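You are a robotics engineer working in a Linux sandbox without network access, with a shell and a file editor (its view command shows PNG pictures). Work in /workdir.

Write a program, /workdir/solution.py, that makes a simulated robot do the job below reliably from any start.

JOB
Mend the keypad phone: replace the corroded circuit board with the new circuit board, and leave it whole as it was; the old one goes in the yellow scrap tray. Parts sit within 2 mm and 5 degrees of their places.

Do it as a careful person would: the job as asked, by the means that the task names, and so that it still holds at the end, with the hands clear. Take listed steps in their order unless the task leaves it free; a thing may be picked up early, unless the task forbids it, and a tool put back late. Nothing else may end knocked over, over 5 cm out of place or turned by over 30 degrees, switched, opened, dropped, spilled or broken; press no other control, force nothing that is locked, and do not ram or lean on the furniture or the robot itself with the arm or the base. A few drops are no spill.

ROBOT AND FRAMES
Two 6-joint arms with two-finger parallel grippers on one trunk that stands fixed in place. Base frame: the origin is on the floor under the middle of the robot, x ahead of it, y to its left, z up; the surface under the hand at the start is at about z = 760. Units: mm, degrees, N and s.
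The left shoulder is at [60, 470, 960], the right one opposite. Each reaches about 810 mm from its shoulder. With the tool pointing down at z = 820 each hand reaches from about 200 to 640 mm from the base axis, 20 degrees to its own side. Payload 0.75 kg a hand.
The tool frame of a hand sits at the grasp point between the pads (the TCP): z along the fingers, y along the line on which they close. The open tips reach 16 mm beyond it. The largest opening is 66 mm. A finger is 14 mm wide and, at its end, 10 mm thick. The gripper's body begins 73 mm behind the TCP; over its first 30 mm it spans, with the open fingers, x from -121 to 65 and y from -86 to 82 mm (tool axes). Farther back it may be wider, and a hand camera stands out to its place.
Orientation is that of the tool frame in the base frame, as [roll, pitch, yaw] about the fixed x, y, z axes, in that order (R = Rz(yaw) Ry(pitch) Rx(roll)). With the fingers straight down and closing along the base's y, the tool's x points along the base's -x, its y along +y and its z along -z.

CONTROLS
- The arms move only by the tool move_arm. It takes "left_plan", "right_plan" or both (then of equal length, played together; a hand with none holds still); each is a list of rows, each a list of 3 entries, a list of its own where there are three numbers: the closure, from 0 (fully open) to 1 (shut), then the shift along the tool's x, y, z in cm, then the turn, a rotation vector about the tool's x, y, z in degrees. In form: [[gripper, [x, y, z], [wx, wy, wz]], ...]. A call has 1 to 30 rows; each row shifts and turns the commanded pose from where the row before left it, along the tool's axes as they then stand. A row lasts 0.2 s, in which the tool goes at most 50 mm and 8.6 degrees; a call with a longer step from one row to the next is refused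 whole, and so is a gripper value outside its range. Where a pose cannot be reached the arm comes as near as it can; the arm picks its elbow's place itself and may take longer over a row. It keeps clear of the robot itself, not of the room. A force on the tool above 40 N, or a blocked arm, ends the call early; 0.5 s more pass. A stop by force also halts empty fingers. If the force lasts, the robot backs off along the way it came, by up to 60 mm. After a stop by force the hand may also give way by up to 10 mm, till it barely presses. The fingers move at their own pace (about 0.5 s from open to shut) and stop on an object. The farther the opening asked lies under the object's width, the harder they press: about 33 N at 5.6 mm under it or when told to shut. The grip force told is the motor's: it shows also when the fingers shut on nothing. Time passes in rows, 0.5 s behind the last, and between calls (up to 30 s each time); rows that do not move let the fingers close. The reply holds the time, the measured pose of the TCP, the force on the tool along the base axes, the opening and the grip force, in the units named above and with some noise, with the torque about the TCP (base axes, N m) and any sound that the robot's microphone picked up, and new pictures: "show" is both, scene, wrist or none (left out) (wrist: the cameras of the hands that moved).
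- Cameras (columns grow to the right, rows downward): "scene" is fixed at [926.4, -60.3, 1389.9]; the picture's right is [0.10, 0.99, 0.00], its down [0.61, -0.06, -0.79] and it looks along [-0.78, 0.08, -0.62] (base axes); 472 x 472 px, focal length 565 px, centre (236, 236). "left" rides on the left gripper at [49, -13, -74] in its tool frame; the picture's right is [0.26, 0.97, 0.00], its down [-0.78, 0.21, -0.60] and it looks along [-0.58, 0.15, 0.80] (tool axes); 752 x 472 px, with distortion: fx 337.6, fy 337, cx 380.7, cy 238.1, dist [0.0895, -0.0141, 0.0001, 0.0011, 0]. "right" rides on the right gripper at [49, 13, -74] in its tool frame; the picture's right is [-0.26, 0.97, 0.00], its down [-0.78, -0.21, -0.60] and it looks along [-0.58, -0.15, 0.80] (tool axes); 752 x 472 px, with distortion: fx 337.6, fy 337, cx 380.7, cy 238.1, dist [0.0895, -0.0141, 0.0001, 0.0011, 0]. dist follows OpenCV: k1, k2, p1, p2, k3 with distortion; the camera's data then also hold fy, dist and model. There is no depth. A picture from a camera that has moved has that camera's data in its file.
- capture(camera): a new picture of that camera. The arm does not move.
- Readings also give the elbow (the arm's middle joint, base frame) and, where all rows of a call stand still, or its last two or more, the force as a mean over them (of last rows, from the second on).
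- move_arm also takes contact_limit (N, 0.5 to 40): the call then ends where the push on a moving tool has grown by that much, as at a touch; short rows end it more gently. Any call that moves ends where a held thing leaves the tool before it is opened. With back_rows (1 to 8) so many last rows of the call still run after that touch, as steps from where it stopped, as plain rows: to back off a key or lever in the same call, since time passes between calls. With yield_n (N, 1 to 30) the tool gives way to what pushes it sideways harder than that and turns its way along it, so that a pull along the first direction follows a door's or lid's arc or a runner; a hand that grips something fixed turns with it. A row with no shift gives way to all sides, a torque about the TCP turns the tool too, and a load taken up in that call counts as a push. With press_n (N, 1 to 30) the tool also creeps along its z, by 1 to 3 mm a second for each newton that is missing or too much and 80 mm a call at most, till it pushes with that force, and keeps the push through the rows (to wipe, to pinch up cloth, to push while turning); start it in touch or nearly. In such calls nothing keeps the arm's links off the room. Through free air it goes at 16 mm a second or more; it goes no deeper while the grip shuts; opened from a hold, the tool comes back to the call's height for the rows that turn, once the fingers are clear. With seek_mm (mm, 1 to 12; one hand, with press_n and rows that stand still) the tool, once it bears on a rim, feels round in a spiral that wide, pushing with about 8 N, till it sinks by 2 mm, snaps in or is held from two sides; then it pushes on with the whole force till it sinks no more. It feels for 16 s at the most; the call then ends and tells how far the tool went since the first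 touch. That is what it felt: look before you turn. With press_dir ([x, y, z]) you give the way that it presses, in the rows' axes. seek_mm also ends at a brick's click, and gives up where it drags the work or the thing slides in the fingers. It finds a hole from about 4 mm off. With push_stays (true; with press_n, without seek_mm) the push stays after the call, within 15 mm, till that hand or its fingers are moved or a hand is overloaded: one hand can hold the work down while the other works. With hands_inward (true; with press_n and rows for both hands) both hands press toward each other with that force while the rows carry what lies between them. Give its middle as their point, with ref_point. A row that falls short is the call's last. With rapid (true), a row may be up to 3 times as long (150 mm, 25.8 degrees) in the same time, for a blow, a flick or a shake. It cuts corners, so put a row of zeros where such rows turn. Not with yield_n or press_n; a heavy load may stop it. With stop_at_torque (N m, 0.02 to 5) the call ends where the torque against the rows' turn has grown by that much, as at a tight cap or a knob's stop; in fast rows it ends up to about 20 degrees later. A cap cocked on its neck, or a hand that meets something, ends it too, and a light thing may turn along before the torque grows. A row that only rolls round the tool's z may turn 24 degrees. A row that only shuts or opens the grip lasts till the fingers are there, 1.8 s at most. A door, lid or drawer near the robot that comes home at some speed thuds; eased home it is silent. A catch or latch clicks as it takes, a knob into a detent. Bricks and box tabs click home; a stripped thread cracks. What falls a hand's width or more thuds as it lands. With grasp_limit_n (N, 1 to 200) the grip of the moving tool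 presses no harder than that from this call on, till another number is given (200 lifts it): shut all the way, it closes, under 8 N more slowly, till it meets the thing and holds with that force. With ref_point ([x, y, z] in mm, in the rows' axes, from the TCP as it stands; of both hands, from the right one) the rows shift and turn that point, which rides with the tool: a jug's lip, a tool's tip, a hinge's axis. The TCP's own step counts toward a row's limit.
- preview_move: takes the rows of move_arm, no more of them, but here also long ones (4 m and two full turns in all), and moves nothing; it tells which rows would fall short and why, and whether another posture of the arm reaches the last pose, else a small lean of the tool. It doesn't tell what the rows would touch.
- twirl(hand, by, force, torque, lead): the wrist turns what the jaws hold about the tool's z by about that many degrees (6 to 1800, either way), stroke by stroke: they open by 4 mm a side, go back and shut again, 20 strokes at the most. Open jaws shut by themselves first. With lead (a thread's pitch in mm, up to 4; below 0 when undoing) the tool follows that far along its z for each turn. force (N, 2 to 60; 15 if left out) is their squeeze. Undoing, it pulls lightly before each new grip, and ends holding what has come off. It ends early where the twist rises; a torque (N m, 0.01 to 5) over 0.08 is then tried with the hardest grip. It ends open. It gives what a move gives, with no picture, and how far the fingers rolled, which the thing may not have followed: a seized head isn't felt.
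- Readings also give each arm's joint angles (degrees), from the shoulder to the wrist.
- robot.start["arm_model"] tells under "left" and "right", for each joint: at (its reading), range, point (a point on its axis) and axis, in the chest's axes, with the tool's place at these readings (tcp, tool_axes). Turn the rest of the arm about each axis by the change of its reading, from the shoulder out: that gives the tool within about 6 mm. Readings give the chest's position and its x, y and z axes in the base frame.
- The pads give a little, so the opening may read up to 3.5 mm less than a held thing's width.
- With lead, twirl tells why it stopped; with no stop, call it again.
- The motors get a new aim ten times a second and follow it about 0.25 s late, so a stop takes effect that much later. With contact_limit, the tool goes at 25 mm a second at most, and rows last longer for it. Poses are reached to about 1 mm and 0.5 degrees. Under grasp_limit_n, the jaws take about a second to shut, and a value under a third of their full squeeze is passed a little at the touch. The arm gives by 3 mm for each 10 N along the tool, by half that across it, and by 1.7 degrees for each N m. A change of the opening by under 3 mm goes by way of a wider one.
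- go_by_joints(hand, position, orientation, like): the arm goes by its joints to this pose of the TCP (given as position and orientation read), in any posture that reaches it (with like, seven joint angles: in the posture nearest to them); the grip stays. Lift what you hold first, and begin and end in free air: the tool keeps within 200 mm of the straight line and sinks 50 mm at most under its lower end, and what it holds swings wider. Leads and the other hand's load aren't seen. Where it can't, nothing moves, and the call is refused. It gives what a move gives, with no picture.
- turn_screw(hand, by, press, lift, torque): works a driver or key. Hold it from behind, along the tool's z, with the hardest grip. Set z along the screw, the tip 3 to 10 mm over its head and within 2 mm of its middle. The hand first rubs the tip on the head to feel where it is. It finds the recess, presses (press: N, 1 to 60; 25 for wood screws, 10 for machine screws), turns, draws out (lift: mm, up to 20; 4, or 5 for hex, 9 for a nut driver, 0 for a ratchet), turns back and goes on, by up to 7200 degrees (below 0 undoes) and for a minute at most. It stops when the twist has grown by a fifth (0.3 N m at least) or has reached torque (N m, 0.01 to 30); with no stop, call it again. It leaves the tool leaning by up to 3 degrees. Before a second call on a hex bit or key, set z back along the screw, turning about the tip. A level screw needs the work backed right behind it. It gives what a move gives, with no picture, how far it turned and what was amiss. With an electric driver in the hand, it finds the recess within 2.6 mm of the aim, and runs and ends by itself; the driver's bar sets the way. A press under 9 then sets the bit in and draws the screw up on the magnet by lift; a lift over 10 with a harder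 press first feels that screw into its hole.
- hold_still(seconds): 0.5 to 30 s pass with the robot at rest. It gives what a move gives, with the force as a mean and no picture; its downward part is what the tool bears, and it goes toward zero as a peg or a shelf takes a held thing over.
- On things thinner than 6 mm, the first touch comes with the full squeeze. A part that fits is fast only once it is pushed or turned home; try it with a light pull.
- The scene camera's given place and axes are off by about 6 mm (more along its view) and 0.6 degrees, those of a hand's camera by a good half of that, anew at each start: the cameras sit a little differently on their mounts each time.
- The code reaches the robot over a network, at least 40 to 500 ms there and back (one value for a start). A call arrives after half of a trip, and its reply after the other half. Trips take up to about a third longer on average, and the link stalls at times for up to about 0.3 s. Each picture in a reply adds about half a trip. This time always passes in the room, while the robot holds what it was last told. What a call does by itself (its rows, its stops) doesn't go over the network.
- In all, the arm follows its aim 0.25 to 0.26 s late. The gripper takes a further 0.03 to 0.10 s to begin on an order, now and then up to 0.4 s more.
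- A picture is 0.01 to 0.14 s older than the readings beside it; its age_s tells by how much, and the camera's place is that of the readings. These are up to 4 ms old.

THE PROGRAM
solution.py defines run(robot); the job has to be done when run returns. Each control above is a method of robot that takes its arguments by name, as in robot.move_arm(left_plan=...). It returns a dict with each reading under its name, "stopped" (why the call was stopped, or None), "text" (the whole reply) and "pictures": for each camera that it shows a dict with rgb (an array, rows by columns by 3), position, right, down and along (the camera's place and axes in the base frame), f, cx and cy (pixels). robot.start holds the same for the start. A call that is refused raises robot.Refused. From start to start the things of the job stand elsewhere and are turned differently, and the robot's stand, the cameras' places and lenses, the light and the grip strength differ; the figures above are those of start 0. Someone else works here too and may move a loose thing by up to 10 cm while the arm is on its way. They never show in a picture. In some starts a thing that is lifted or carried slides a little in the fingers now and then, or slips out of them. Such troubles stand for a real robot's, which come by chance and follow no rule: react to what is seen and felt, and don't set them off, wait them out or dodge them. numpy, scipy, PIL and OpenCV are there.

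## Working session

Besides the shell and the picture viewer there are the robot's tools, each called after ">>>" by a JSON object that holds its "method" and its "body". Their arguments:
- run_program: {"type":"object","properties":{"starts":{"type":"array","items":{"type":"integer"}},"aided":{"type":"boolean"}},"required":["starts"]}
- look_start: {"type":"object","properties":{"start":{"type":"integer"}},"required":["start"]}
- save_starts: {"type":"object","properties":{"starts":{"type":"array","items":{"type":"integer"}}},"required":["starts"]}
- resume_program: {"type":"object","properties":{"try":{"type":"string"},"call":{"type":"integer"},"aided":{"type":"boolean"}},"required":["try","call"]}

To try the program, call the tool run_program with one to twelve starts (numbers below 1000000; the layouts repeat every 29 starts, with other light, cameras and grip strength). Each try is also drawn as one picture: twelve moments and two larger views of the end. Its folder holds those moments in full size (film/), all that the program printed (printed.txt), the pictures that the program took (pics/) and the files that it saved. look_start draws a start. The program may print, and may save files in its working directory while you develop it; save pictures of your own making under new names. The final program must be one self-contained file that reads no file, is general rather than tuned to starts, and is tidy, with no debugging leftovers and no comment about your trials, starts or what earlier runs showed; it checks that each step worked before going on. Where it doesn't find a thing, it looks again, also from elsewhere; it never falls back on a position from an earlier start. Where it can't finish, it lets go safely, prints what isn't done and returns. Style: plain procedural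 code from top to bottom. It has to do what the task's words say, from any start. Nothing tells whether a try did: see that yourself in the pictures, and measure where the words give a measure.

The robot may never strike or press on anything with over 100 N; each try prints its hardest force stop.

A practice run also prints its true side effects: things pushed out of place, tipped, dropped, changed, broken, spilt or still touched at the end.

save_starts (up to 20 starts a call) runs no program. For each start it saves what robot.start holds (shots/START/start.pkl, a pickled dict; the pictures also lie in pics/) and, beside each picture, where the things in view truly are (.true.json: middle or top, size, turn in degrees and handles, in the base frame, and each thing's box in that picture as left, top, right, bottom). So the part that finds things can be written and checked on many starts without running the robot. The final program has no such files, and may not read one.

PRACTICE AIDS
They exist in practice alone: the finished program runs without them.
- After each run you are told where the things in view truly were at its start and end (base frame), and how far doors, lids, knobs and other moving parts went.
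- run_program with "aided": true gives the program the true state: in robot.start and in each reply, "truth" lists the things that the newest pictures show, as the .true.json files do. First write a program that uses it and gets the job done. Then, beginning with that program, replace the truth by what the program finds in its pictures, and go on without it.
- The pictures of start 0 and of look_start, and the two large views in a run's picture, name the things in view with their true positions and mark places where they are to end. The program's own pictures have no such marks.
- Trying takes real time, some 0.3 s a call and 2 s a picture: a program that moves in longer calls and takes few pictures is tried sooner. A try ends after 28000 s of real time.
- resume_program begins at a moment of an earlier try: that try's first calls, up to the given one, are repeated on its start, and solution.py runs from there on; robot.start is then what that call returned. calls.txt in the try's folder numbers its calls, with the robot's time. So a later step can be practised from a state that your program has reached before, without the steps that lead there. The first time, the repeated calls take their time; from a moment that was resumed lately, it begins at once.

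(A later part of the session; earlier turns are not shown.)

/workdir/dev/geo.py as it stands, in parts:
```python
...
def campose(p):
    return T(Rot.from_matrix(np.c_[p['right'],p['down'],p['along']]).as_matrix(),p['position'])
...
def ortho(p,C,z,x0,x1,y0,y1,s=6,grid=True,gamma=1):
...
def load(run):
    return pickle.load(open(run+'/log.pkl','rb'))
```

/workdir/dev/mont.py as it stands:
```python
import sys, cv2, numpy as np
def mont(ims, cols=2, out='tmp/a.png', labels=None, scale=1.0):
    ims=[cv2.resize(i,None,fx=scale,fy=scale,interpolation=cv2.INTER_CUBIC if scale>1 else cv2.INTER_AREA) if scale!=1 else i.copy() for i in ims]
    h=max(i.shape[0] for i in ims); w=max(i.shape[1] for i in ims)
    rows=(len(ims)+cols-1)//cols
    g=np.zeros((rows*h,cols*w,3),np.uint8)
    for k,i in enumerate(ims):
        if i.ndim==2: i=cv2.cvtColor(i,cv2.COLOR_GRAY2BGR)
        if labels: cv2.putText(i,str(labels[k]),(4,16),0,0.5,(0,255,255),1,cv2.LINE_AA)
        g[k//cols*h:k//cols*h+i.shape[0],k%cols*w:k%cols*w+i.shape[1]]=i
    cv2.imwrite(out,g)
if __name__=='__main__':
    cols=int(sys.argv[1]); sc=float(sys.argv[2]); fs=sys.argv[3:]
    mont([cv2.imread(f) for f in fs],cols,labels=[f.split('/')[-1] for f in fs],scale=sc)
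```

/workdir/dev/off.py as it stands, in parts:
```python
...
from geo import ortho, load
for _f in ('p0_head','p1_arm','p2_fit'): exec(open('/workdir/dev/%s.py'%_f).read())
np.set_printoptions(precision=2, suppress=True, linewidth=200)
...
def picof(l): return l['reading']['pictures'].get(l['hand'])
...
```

>>> {"method": "run_program", "body": {"starts": [1,3,6,10,13,16,17,18,22,24,26,28], "aided": true}}

```text
start 1: the program ran to its end; ended at 36 s after 12 calls; force stops 0; side effects: none; picture: runs/023_start1/film.png
truly, at the start (base frame, mm): new circuit board middle [396.0, 181.0, 769.0], turned -37.0 degrees; inner frame middle [350.0, 50.0, 792.0], turned -90.0 degrees; blue back cover middle [350.0, 50.0, 798.0], turned -90.0 degrees; yellow scrap tray top [350.0, -115.0, 764.0], turned -90.0 degrees; board rest middle [327.0, 171.0, 765.0], turned -79.0 degrees; keypad phone holder middle [350.0, 50.0, 774.0], turned -90.0 degrees; yellow scrap tray middle [350.0, -115.0, 771.0], turned -90.0 degrees; spare battery middle [565.0, -10.0, 763.0], turned -90.0 degrees; finger cot box middle [690.0, 394.0, 778.0], turned -61.0 degrees; charging plug middle [423.0, -280.0, 763.0], turned -90.0 degrees; rubber band middle [734.0, 245.0, 761.0]; spare battery middle [565.0, -75.0, 763.0], turned -90.0 degrees; charging cable middle [391.0, -363.0, 763.0]; spare battery middle [565.0, -140.0, 763.0], turned -90.0 degrees; phone with a flat battery middle [550.0, -210.0, 764.0], turned 90.0 degrees
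truly, at the end (base frame, mm): new circuit board middle [396.0, 181.0, 769.0], turned -37.0 degrees; inner frame middle [350.0, 50.0, 792.0], turned -90.0 degrees; blue back cover middle [350.0, 50.0, 798.0], turned -90.0 degrees; yellow scrap tray top [350.0, -115.0, 764.0], turned -90.0 degrees; charging cable middle [391.0, -363.0, 763.0]; charging plug middle [423.0, -280.0, 763.0], turned -90.0 degrees; board rest middle [327.0, 171.0, 765.0], turned -79.0 degrees; yellow scrap tray middle [350.0, -115.0, 771.0], turned -90.0 degrees; bench charger middle [490.0, -510.0, 777.0], turned -90.0 degrees; keypad phone holder middle [350.0, 50.0, 774.0], turned -90.0 degrees; phone with a flat battery middle [550.0, -210.0, 764.0], turned 90.0 degrees; warming plate key middle [610.0, -440.0, 788.0], slid to -0.0 (shut 0.0, open 2.0); spare battery middle [565.0, -140.0, 763.0], turned -90.0 degrees; screen warming plate middle [680.0, -370.0, 797.0], turned -90.0 degrees
truly, parts that move: warming plate key slides from 0 (shut) to 2 (open) mm: -0 at the start, -0 to -0 on the way, -0 at the end

start 3: the program ran to its end; ended at 40 s after 12 calls; force stops 0; side effects: none; picture: runs/023_start3/film.png
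truly, at the start (base frame, mm): new circuit board middle [366.0, 192.0, 772.0], turned 136.0 degrees; inner frame middle [350.0, 50.0, 792.0], turned -90.0 degrees; blue back cover middle [350.0, 50.0, 798.0], turned -90.0 degrees; yellow scrap tray top [350.0, -115.0, 764.0], turned -90.0 degrees; yellow scrap tray middle [350.0, -115.0, 771.0], turned -90.0 degrees; keypad phone holder middle [350.0, 50.0, 774.0], turned -90.0 degrees; charging plug middle [423.0, -280.0, 763.0], turned -90.0 degrees; board rest middle [409.0, 217.0, 765.0], turned -91.0 degrees; spare battery middle [565.0, -75.0, 763.0], turned -90.0 degrees; spare battery middle [565.0, -140.0, 763.0], turned -90.0 degrees; phone with a flat battery middle [550.0, -210.0, 764.0], turned 90.0 degrees; spare battery middle [565.0, -10.0, 763.0], turned -90.0 degrees; charging cable middle [391.0, -363.0, 763.0]
truly, at the end (base frame, mm): new circuit board middle [366.0, 192.0, 772.0], turned 136.0 degrees; inner frame middle [350.0, 50.0, 792.0], turned -90.0 degrees; blue back cover middle [350.0, 50.0, 798.0], turned -90.0 degrees; yellow scrap tray top [350.0, -115.0, 764.0], turned -90.0 degrees; charging cable middle [391.0, -363.0, 763.0]; charging plug middle [423.0, -280.0, 763.0], turned -90.0 degrees; board rest middle [409.0, 217.0, 765.0], turned -91.0 degrees; yellow scrap tray middle [350.0, -115.0, 771.0], turned -90.0 degrees; bench charger middle [490.0, -510.0, 777.0], turned -90.0 degrees; keypad phone holder middle [350.0, 50.0, 774.0], turned -90.0 degrees; phone with a flat battery middle [550.0, -210.0, 764.0], turned 90.0 degrees; warming plate key middle [610.0, -440.0, 788.0], slid to -0.0 (shut 0.0, open 2.0); spare battery middle [565.0, -140.0, 763.0], turned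 -90.0 degrees
truly, parts that move: warming plate key slides from 0 (shut) to 2 (open) mm: -0 at the start, -0 to -0 on the way, -0 at the end

start 6: the program ran to its end; ended at 35 s after 12 calls; force stops 0; side effects: none; picture: runs/023_start6/film.png
truly, at the start (base frame, mm): new circuit board middle [532.0, 204.0, 763.0], turned -91.0 degrees; inner frame middle [450.0, -50.0, 792.0], turned -90.0 degrees; blue back cover middle [450.0, -50.0, 798.0], turned -90.0 degrees; yellow scrap tray top [450.0, -215.0, 764.0], turned -90.0 degrees; yellow scrap tray middle [450.0, -215.0, 771.0], turned -90.0 degrees; board rest middle [450.0, 95.0, 765.0], turned -90.0 degrees; keypad phone holder middle [450.0, -50.0, 774.0], turned -90.0 degrees; charging plug middle [523.0, -380.0, 763.0], turned -90.0 degrees; charging cable middle [491.0, -463.0, 763.0]; phone with a flat battery middle [650.0, -310.0, 764.0], turned 90.0 degrees; spare battery middle [665.0, -240.0, 763.0], turned -90.0 degrees; spare battery middle [665.0, -175.0, 763.0], turned -90.0 degrees; spare battery middle [665.0, -110.0, 763.0], turned -90.0 degrees
truly, at the end (base frame, mm): new circuit board middle [532.0, 204.0, 763.0], turned -91.0 degrees; inner frame middle [450.0, -50.0, 792.0], turned -90.0 degrees; blue back cover middle [450.0, -50.0, 798.0], turned -90.0 degrees; yellow scrap tray top [450.0, -215.0, 764.0], turned -90.0 degrees; yellow scrap tray middle [450.0, -215.0, 771.0], turned -90.0 degrees; charging plug middle [523.0, -380.0, 763.0], turned -90.0 degrees; charging cable middle [491.0, -463.0, 763.0]; board rest middle [450.0, 95.0, 765.0], turned -90.0 degrees; keypad phone holder middle [450.0, -50.0, 774.0], turned -90.0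 degrees; phone with a flat battery middle [650.0, -310.0, 764.0], turned 90.0 degrees

start 10: the program ran to its end; ended at 32 s after 12 calls; force stops 0; side effects: none; picture: runs/023_start10/film.png
truly, at the start (base frame, mm): new circuit board middle [375.0, 186.0, 767.0], turned -149.0 degrees; inner frame middle [350.0, 50.0, 792.0], turned -90.0 degrees; blue back cover middle [350.0, 50.0, 798.0], turned -90.0 degrees; yellow scrap tray top [350.0, -115.0, 764.0], turned -90.0 degrees; board rest middle [440.0, 202.0, 765.0], turned -102.0 degrees; yellow scrap tray middle [350.0, -115.0, 771.0], turned -90.0 degrees; keypad phone holder middle [350.0, 50.0, 774.0], turned -90.0 degrees; finger cot box middle [690.0, 394.0, 778.0], turned -61.0 degrees; charging plug middle [423.0, -280.0, 763.0], turned -90.0 degrees; spare battery middle [565.0, -10.0, 763.0], turned -90.0 degrees; rubber band middle [734.0, 244.0, 761.0]; spare battery middle [565.0, -75.0, 763.0], turned -90.0 degrees; spare battery middle [565.0, -140.0, 763.0], turned -90.0 degrees; phone with a flat battery middle [550.0, -210.0, 764.0], turned 90.0 degrees; spare parts box middle [690.0, 508.0, 793.0], turned -90.0 degrees; charging cable middle [391.0, -363.0, 763.0]
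truly, at the end (base frame, mm): new circuit board middle [375.0, 186.0, 767.0], turned -149.0 degrees; inner frame middle [350.0, 50.0, 792.0], turned -90.0 degrees; blue back cover middle [350.0, 50.0, 798.0], turned -90.0 degrees; yellow scrap tray top [350.0, -115.0, 764.0], turned -90.0 degrees; charging cable middle [391.0, -363.0, 763.0]; charging plug middle [423.0, -280.0, 763.0], turned -90.0 degrees; board rest middle [440.0, 202.0, 765.0], turned -102.0 degrees; yellow scrap tray middle [350.0, -115.0, 771.0], turned -90.0 degrees; bench charger middle [490.0, -510.0, 777.0], turned -90.0 degrees; keypad phone holder middle [350.0, 50.0, 774.0], turned -90.0 degrees; phone with a flat battery middle [550.0, -210.0, 764.0], turned 90.0 degrees; warming plate key middle [610.0, -440.0, 788.0], slid to -0.0 (shut 0.0, open 2.0); spare battery middle [565.0, -140.0, 763.0], turned -90.0 degrees; screen warming plate middle [680.0, -370.0, 797.0], turned -90.0 degrees
truly, parts that move: warming plate key slides from 0 (shut) to 2 (open) mm: -0 at the start, -0 to -0 on the way, -0 at the end

start 13: the program ran to its end; ended at 34 s after 12 calls; force stops 0; side effects: none; picture: runs/023_start13/film.png
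truly, at the start (base frame, mm): new circuit board middle [460.0, 101.0, 774.0], turned -97.0 degrees; inner frame middle [350.0, 0.0, 792.0], turned -90.0 degrees; blue back cover middle [350.0, 0.0, 798.0], turned -90.0 degrees; yellow scrap tray top [350.0, -165.0, 764.0], turned -90.0 degrees; keypad phone holder middle [350.0, 0.0, 774.0], turned -90.0 degrees; board rest middle [430.0, 106.0, 765.0], turned -87.0 degrees; yellow scrap tray middle [350.0, -165.0, 771.0], turned -90.0 degrees; charging plug middle [423.0, -330.0, 763.0], turned -90.0 degrees; spare battery middle [565.0, -125.0, 763.0], turned -90.0 degrees; spare battery middle [565.0, -190.0, 763.0], turned -90.0 degrees; spare battery middle [565.0, -60.0, 763.0], turned -90.0 degrees; phone with a flat battery middle [550.0, -260.0, 764.0], turned 90.0 degrees; charging cable middle [391.0, -413.0, 763.0]
truly, at the end (base frame, mm): new circuit board middle [460.0, 101.0, 774.0], turned -97.0 degrees; inner frame middle [350.0, 0.0, 792.0], turned -90.0 degrees; blue back cover middle [350.0, 0.0, 798.0], turned -90.0 degrees; yellow scrap tray top [350.0, -165.0, 764.0], turned -90.0 degrees; charging plug middle [423.0, -330.0, 763.0], turned -90.0 degrees; charging cable middle [391.0, -413.0, 763.0]; yellow scrap tray middle [350.0, -165.0, 771.0], turned -90.0 degrees; board rest middle [430.0, 106.0, 765.0], turned -87.0 degrees; phone with a flat battery middle [550.0, -260.0, 764.0], turned 90.0 degrees; bench charger middle [490.0, -560.0, 777.0], turned -90.0 degrees; spare battery middle [565.0, -190.0, 763.0], turned -90.0 degrees; keypad phone holder middle [350.0, 0.0, 774.0], turned -90.0 degrees; spare battery middle [565.0, -125.0, 763.0], turned -90.0 degrees; warming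 plate key middle [610.0, -490.0, 788.0], slid to -0.0 (shut 0.0, open 2.0)
truly, parts that move: warming plate key slides from 0 (shut) to 2 (open) mm: -0 at the start, -0 to -0 on the way, -0 at the end

start 16: the program ran to its end; ended at 40 s after 12 calls; force stops 0; side effects: none; picture: runs/023_start16/film.png
truly, at the start (base frame, mm): new circuit board middle [436.0, 197.0, 770.0], turned 12.0 degrees; inner frame middle [450.0, 50.0, 792.0], turned -90.0 degrees; blue back cover middle [450.0, 50.0, 798.0], turned -90.0 degrees; yellow scrap tray top [450.0, -115.0, 764.0], turned -90.0 degrees; board rest middle [492.0, 196.0, 765.0], turned -66.0 degrees; keypad phone holder middle [450.0, 50.0, 774.0], turned -90.0 degrees; yellow scrap tray middle [450.0, -115.0, 771.0], turned -90.0 degrees; charging plug middle [523.0, -280.0, 763.0], turned -90.0 degrees; charging cable middle [491.0, -363.0, 763.0]
truly, at the end (base frame, mm): new circuit board middle [436.0, 197.0, 770.0], turned 12.0 degrees; inner frame middle [450.0, 50.0, 792.0], turned -90.0 degrees; blue back cover middle [450.0, 50.0, 798.0], turned -90.0 degrees; yellow scrap tray top [450.0, -115.0, 764.0], turned -90.0 degrees; charging cable middle [491.0, -363.0, 763.0]; charging plug middle [523.0, -280.0, 763.0], turned -90.0 degrees; board rest middle [492.0, 196.0, 765.0], turned -66.0 degrees; yellow scrap tray middle [450.0, -115.0, 771.0], turned -90.0 degrees; keypad phone holder middle [450.0, 50.0, 774.0], turned -90.0 degrees; bench charger middle [590.0, -510.0, 777.0], turned -90.0 degrees

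start 17: the program ran to its end; ended at 35 s after 12 calls; force stops 0; side effects: none; picture: runs/023_start17/film.png
truly, at the start (base frame, mm): new circuit board middle [426.0, 156.0, 768.0], turned -83.0 degrees; inner frame middle [450.0, -50.0, 792.0], turned -90.0 degrees; blue back cover middle [450.0, -50.0, 798.0], turned -90.0 degrees; yellow scrap tray top [450.0, -215.0, 764.0], turned -90.0 degrees; yellow scrap tray middle [450.0, -215.0, 771.0], turned -90.0 degrees; keypad phone holder middle [450.0, -50.0, 774.0], turned -90.0 degrees; charging plug middle [523.0, -380.0, 763.0], turned -90.0 degrees; spare battery middle [665.0, -175.0, 763.0], turned -90.0 degrees; board rest middle [505.0, 123.0, 765.0], turned -97.0 degrees; spare battery middle [665.0, -240.0, 763.0], turned -90.0 degrees; spare battery middle [665.0, -110.0, 763.0], turned -90.0 degrees; phone with a flat battery middle [650.0, -310.0, 764.0], turned 90.0 degrees; charging cable middle [491.0, -463.0, 763.0]
truly, at the end (base frame, mm): new circuit board middle [426.0, 156.0, 768.0], turned -83.0 degrees; inner frame middle [450.0, -50.0, 792.0], turned -90.0 degrees; blue back cover middle [450.0, -50.0, 798.0], turned -90.0 degrees; yellow scrap tray top [450.0, -215.0, 764.0], turned -90.0 degrees; yellow scrap tray middle [450.0, -215.0, 771.0], turned -90.0 degrees; charging plug middle [523.0, -380.0, 763.0], turned -90.0 degrees; charging cable middle [491.0, -463.0, 763.0]; board rest middle [505.0, 123.0, 765.0], turned -97.0 degrees; keypad phone holder middle [450.0, -50.0, 774.0], turned -90.0 degrees; phone with a flat battery middle [650.0, -310.0, 764.0], turned 90.0 degrees
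truly, parts that move: warming plate key slides from 0 (shut) to 2 (open) mm: -0 at the start, -0 to -0 on the way, -0 at the end

start 18: the program ran to its end; ended at 42 s after 12 calls; force stops 0; side effects: none; picture: runs/023_start18/film.png
truly, at the start (base frame, mm): new circuit board middle [413.0, 207.0, 769.0], turned 85.0 degrees; inner frame middle [350.0, 50.0, 792.0], turned -90.0 degrees; blue back cover middle [350.0, 50.0, 798.0], turned -90.0 degrees; yellow scrap tray top [350.0, -115.0, 764.0], turned -90.0 degrees; yellow scrap tray middle [350.0, -115.0, 771.0], turned -90.0 degrees; keypad phone holder middle [350.0, 50.0, 774.0], turned -90.0 degrees; board rest middle [370.0, 245.0, 765.0], turned -107.0 degrees; spare battery middle [565.0, -140.0, 763.0], turned -90.0 degrees; spare battery middle [565.0, -75.0, 763.0], turned -90.0 degrees; phone with a flat battery middle [550.0, -210.0, 764.0], turned 90.0 degrees; spare battery middle [565.0, -10.0, 763.0], turned -90.0 degrees; charging cable middle [391.0, -363.0, 763.0]
truly, at the end (base frame, mm): new circuit board middle [413.0, 207.0, 769.0], turned 85.0 degrees; inner frame middle [350.0, 50.0, 792.0], turned -90.0 degrees; blue back cover middle [350.0, 50.0, 798.0], turned -90.0 degrees; yellow scrap tray top [350.0, -115.0, 764.0], turned -90.0 degrees; charging cable middle [391.0, -363.0, 763.0]; board rest middle [370.0, 245.0, 765.0], turned -107.0 degrees; charging plug middle [423.0, -280.0, 763.0], turned -90.0 degrees; yellow scrap tray middle [350.0, -115.0, 771.0], turned -90.0 degrees; bench charger middle [490.0, -510.0, 777.0], turned -90.0 degrees; keypad phone holder middle [350.0, 50.0, 774.0], turned -90.0 degrees; phone with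 a flat battery middle [550.0, -210.0, 764.0], turned 90.0 degrees; warming plate key middle [610.0, -440.0, 788.0], slid to -0.0 (shut 0.0, open 2.0)
truly, parts that move: warming plate key slides from 0 (shut) to 2 (open) mm: -0 at the start, -0 to -0 on the way, -0 at the end

start 22: the program ran to its end; ended at 33 s after 12 calls; force stops 0; side effects: none; picture: runs/023_start22/film.png
truly, at the start (base frame, mm): new circuit board middle [453.0, 107.0, 771.0], turned -142.0 degrees; inner frame middle [450.0, -50.0, 792.0], turned -90.0 degrees; blue back cover middle [450.0, -50.0, 798.0], turned -90.0 degrees; yellow scrap tray top [450.0, -215.0, 764.0], turned -90.0 degrees; board rest middle [481.0, 134.0, 765.0], turned -89.0 degrees; keypad phone holder middle [450.0, -50.0, 774.0], turned -90.0 degrees; yellow scrap tray middle [450.0, -215.0, 771.0], turned -90.0 degrees; charging plug middle [523.0, -380.0, 763.0], turned -90.0 degrees; charging cable middle [491.0, -463.0, 763.0]
truly, at the end (base frame, mm): new circuit board middle [453.0, 107.0, 771.0], turned -142.0 degrees; inner frame middle [450.0, -50.0, 792.0], turned -90.0 degrees; blue back cover middle [450.0, -50.0, 798.0], turned -90.0 degrees; yellow scrap tray top [450.0, -215.0, 764.0], turned -90.0 degrees; yellow scrap tray middle [450.0, -215.0, 771.0], turned -90.0 degrees; charging plug middle [523.0, -380.0, 763.0], turned -90.0 degrees; charging cable middle [491.0, -463.0, 763.0]; board rest middle [481.0, 134.0, 765.0], turned -89.0 degrees; keypad phone holder middle [450.0, -50.0, 774.0], turned -90.0 degrees; phone with a flat battery middle [650.0, -310.0, 764.0], turned 90.0 degrees

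start 24: the program ran to its end; ended at 40 s after 12 calls; force stops 0; side effects: none; picture: runs/023_start24/film.png
truly, at the start (base frame, mm): new circuit board middle [442.0, 239.0, 765.0], turned 90.0 degrees; inner frame middle [350.0, 50.0, 792.0], turned -90.0 degrees; blue back cover middle [350.0, 50.0, 798.0], turned -90.0 degrees; yellow scrap tray top [350.0, -115.0, 764.0], turned -90.0 degrees; yellow scrap tray middle [350.0, -115.0, 771.0], turned -90.0 degrees; keypad phone holder middle [350.0, 50.0, 774.0], turned -90.0 degrees; board rest middle [432.0, 191.0, 765.0], turned -104.0 degrees; charging plug middle [423.0, -280.0, 763.0], turned -90.0 degrees; spare battery middle [565.0, -75.0, 763.0], turned -90.0 degrees; spare battery middle [565.0, -140.0, 763.0], turned -90.0 degrees; spare battery middle [565.0, -10.0, 763.0], turned -90.0 degrees; phone with a flat battery middle [550.0, -210.0, 764.0], turned 90.0 degrees; charging cable middle [391.0, -363.0, 763.0]
truly, at the end (base frame, mm): new circuit board middle [442.0, 239.0, 765.0], turned 90.0 degrees; inner frame middle [350.0, 50.0, 792.0], turned -90.0 degrees; blue back cover middle [350.0, 50.0, 798.0], turned -90.0 degrees; yellow scrap tray top [350.0, -115.0, 764.0], turned -90.0 degrees; charging cable middle [391.0, -363.0, 763.0]; charging plug middle [423.0, -280.0, 763.0], turned -90.0 degrees; board rest middle [432.0, 191.0, 765.0], turned -104.0 degrees; yellow scrap tray middle [350.0, -115.0, 771.0], turned -90.0 degrees; bench charger middle [490.0, -510.0, 777.0], turned -90.0 degrees; keypad phone holder middle [350.0, 50.0, 774.0], turned -90.0 degrees; phone with a flat battery middle [550.0, -210.0, 764.0], turned 90.0 degrees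; warming plate key middle [610.0, -440.0, 788.0], slid to -0.0 (shut 0.0, open 2.0); spare battery middle [565.0, -140.0, 763.0], turned -90.0 degrees
truly, parts that move: warming plate key slides from 0 (shut) to 2 (open) mm: -0 at the start, -0 to -0 on the way, -0 at the end

start 26: the program ran to its end; ended at 32 s after 12 calls; force stops 0; side effects: none; picture: runs/023_start26/film.png
truly, at the start (base frame, mm): new circuit board middle [435.0, 167.0, 765.0], turned -146.0 degrees; inner frame middle [350.0, 0.0, 792.0], turned -90.0 degrees; blue back cover middle [350.0, 0.0, 798.0], turned -90.0 degrees; yellow scrap tray top [350.0, -165.0, 764.0], turned -90.0 degrees; yellow scrap tray middle [350.0, -165.0, 771.0], turned -90.0 degrees; keypad phone holder middle [350.0, 0.0, 774.0], turned -90.0 degrees; board rest middle [350.0, 145.0, 765.0], turned -90.0 degrees; spare battery middle [565.0, -125.0, 763.0], turned -90.0 degrees; charging plug middle [423.0, -330.0, 763.0], turned -90.0 degrees; spare battery middle [565.0, -60.0, 763.0], turned -90.0 degrees; spare battery middle [565.0, -190.0, 763.0], turned -90.0 degrees; phone with a flat battery middle [550.0, -260.0, 764.0], turned 90.0 degrees; charging cable middle [391.0, -413.0, 763.0]
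truly, at the end (base frame, mm): new circuit board middle [435.0, 167.0, 765.0], turned -146.0 degrees; inner frame middle [350.0, 0.0, 792.0], turned -90.0 degrees; blue back cover middle [350.0, 0.0, 798.0], turned -90.0 degrees; yellow scrap tray top [350.0, -165.0, 764.0], turned -90.0 degrees; charging cable middle [391.0, -413.0, 763.0]; charging plug middle [423.0, -330.0, 763.0], turned -90.0 degrees; yellow scrap tray middle [350.0, -165.0, 771.0], turned -90.0 degrees; board rest middle [350.0, 145.0, 765.0], turned -90.0 degrees; phone with a flat battery middle [550.0, -260.0, 764.0], turned 90.0 degrees; bench charger middle [490.0, -560.0, 777.0], turned -90.0 degrees; spare battery middle [565.0, -190.0, 763.0], turned -90.0 degrees; keypad phone holder middle [350.0, 0.0, 774.0], turned -90.0 degrees; warming plate key middle [610.0, -490.0, 788.0], slid to -0.0 (shut 0.0, open 2.0); spare battery middle [565.0, -125.0, 763.0], turned -90.0 degrees
truly, parts that move: warming plate key slides from 0 (shut) to 2 (open) mm: -0 at the start, -0 to -0 on the way, -0 at the end

start 28: the program ran to its end; ended at 35 s after 12 calls; force stops 0; side effects: none; picture: runs/023_start28/film.png
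truly, at the start (base frame, mm): new circuit board middle [333.0, 112.0, 772.0], turned -141.0 degrees; inner frame middle [350.0, -50.0, 792.0], turned -90.0 degrees; blue back cover middle [350.0, -50.0, 798.0], turned -90.0 degrees; yellow scrap tray top [350.0, -215.0, 764.0], turned -90.0 degrees; yellow scrap tray middle [350.0, -215.0, 771.0], turned -90.0 degrees; board rest middle [291.0, 95.0, 765.0], turned -59.0 degrees; charging plug middle [423.0, -380.0, 763.0], turned -90.0 degrees; keypad phone holder middle [350.0, -50.0, 774.0], turned -90.0 degrees; phone with a flat battery middle [550.0, -310.0, 764.0], turned 90.0 degrees; spare battery middle [565.0, -240.0, 763.0], turned -90.0 degrees; spare battery middle [565.0, -175.0, 763.0], turned -90.0 degrees; charging cable middle [391.0, -463.0, 763.0]; spare battery middle [565.0, -110.0, 763.0], turned -90.0 degrees
truly, at the end (base frame, mm): new circuit board middle [333.0, 112.0, 772.0], turned -141.0 degrees; inner frame middle [350.0, -50.0, 792.0], turned -90.0 degrees; blue back cover middle [350.0, -50.0, 798.0], turned -90.0 degrees; yellow scrap tray top [350.0, -215.0, 764.0], turned -90.0 degrees; yellow scrap tray middle [350.0, -215.0, 771.0], turned -90.0 degrees; charging plug middle [423.0, -380.0, 763.0], turned -90.0 degrees; charging cable middle [391.0, -463.0, 763.0]; board rest middle [291.0, 95.0, 765.0], turned -59.0 degrees; phone with a flat battery middle [550.0, -310.0, 764.0], turned 90.0 degrees; keypad phone holder middle [350.0, -50.0, 774.0], turned -90.0 degrees; spare battery middle [565.0, -240.0, 763.0], turned -90.0 degrees; spare battery middle [565.0, -175.0, 763.0], turned -90.0 degrees; bench charger middle [490.0, -610.0, 777.0], turned -90.0 degrees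; spare battery middle [565.0, -110.0, 763.0], turned -90.0 degrees; warming plate key middle [610.0, -540.0, 788.0], slid to -0.0 (shut 0.0, open 2.0)
truly, parts that move: warming plate key slides from 0 (shut) to 2 (open) mm: -0 at the start, -0 to -0 on the way, -0 at the end
```

```bash
cd /workdir; sed -i "s/for _f in ('p0_head','p1_arm','p2_fit')/for _f in ('p0_head','p1_arm','p2_fit','p3_models')/" dev/off.py; cat > tmp/q4.py <<'EOF'
exec(open('dev/off.py').read())
S=[1,3,6,10,13,16,17,18,22,24,26,28]
ims=[]
for s in S:
    L=load(f'runs/023_start{s}'); l=[l for l in L if l['tag']=='board'][0]
    ims.append(picof(l)['rgb'][:420,130:630,::-1].copy())
mont(ims,4,labels=S)
EOF
python3 tmp/q4.py
```

```text
(no output)
```

View /workdir/tmp/a.png

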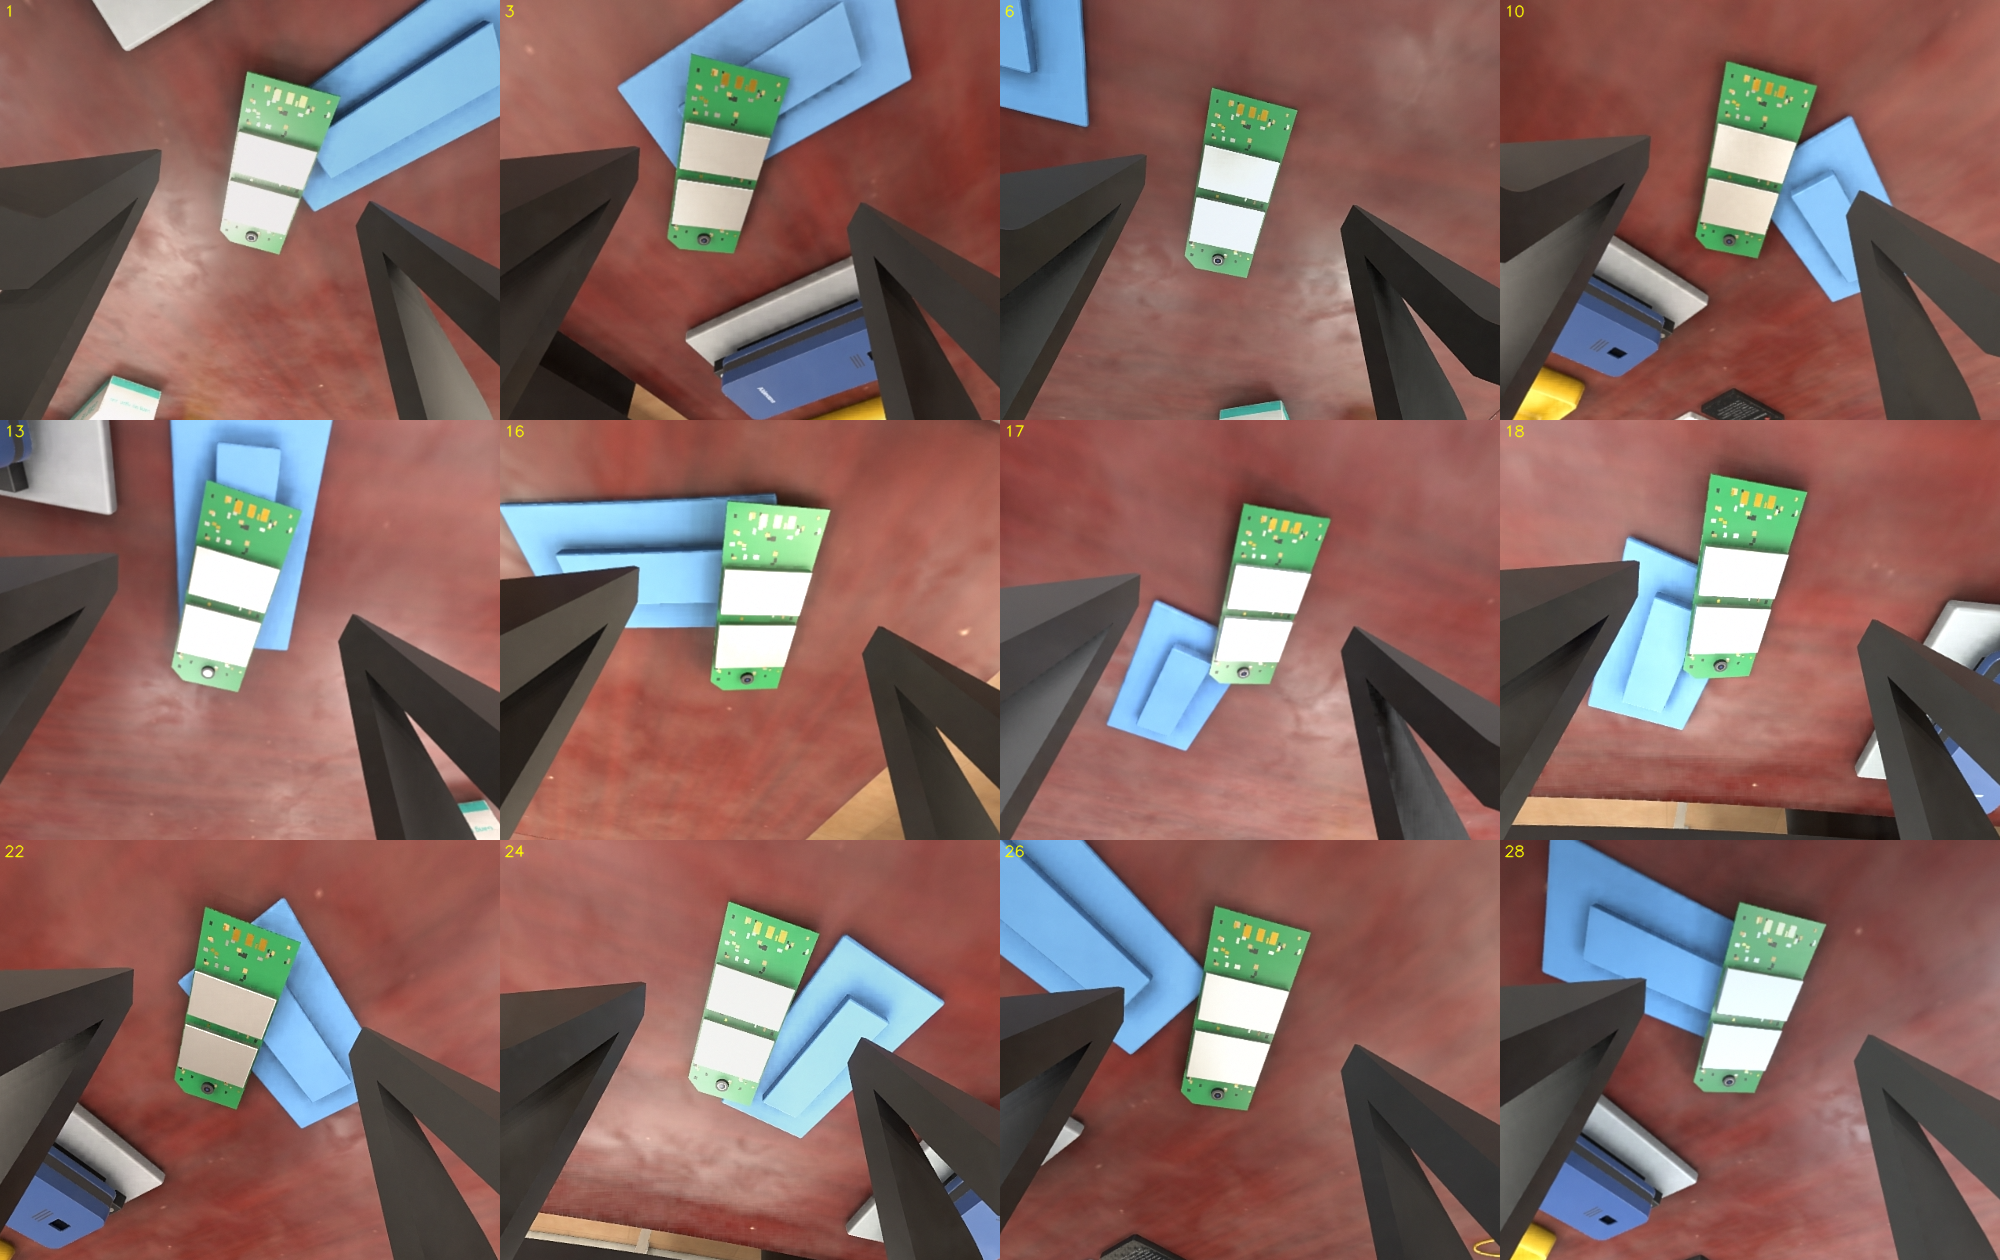

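```bash
cd /workdir; cat > tmp/q4.py <<'EOF'
exec(open('dev/off.py').read())
ims=[]
for s in (3,17):
    L=load(f'runs/023_start{s}')
    for l in L:
        if l['tag'] in ('survey','rest') : ims.append(picof(l)['rgb'][:,:,::-1].copy())
    ims.append(picof([l for l in L if l['tag']=='tray'][0])['rgb'][:,:,::-1].copy())
    ims.append(picof([l for l in L if l['tag']=='rest40'][0])['rgb'][:,:,::-1].copy())
mont(ims,3,scale=.75)
EOF
python3 tmp/q4.py
```

```text
(no output)
```

View /workdir/tmp/a.png

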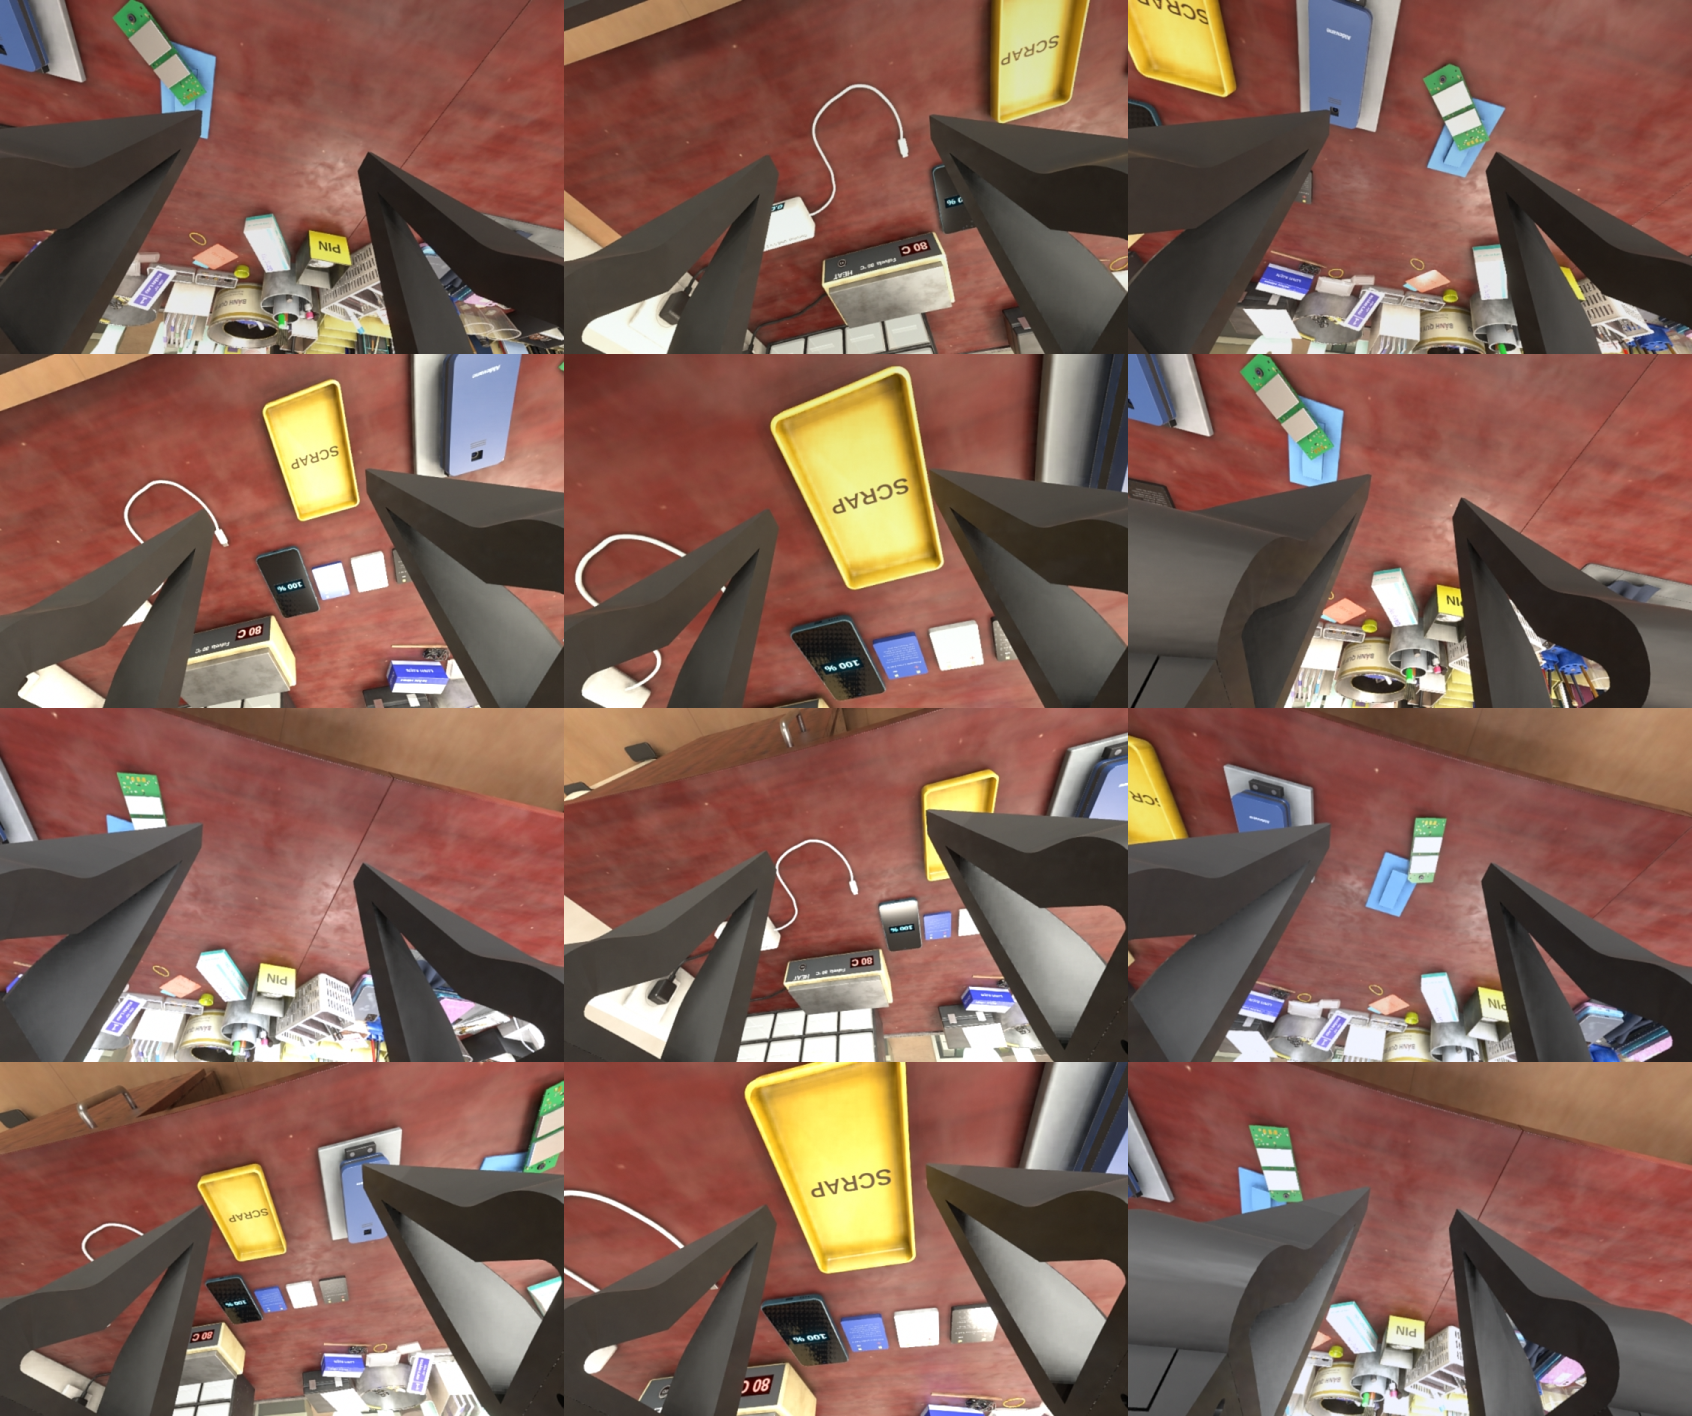

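```bash
cd /workdir; cat > tmp/q4.py <<'EOF'
exec(open('dev/off.py').read())
from geo import campose
ims=[]
for s in range(0,32,2):
    d=pickle.load(open(f'shots/{s}/start.pkl','rb')); p=d['pictures']['scene']
    im=ortho(p,campose(p),760,200,750,-520,520,s=.5,grid=False)
    ims.append(np.rot90(im).copy()); print(s,np.round(p['position']),p['f'],end='; ')
mont(ims,4,labels=list(range(0,32,2)),scale=.9)
EOF
python3 tmp/q4.py
```

```text
0 [ 926.  -60. 1390.] 564.8; 2 [-234.  593. 1774.] 648.4; 4 [ 791.  453. 1347.] 602.3; 6 [1062.   28. 1318.] 561.3; 8 [ 681.  191. 1550.] 648.4; 10 [ 876.  145. 1381.] 617.2; 12 [-104. -444. 1372.] 648.4; 14 [ 937.   59. 1435.] 638.4; 16 [ 979. -130. 1338.] 621.3; 18 [ 916.   19. 1322.] 645.1; 20 [ 806. -116. 1581.] 619.1; 22 [ 916.  169. 1414.] 648.4; 24 [ 754.  247. 1510.] 534.1; 26 [-131.  520. 1313.] 608.2; 28 [ 802. -243. 1439.] 584.1; 30 [-137.  379. 1479.] 589.4; 
```

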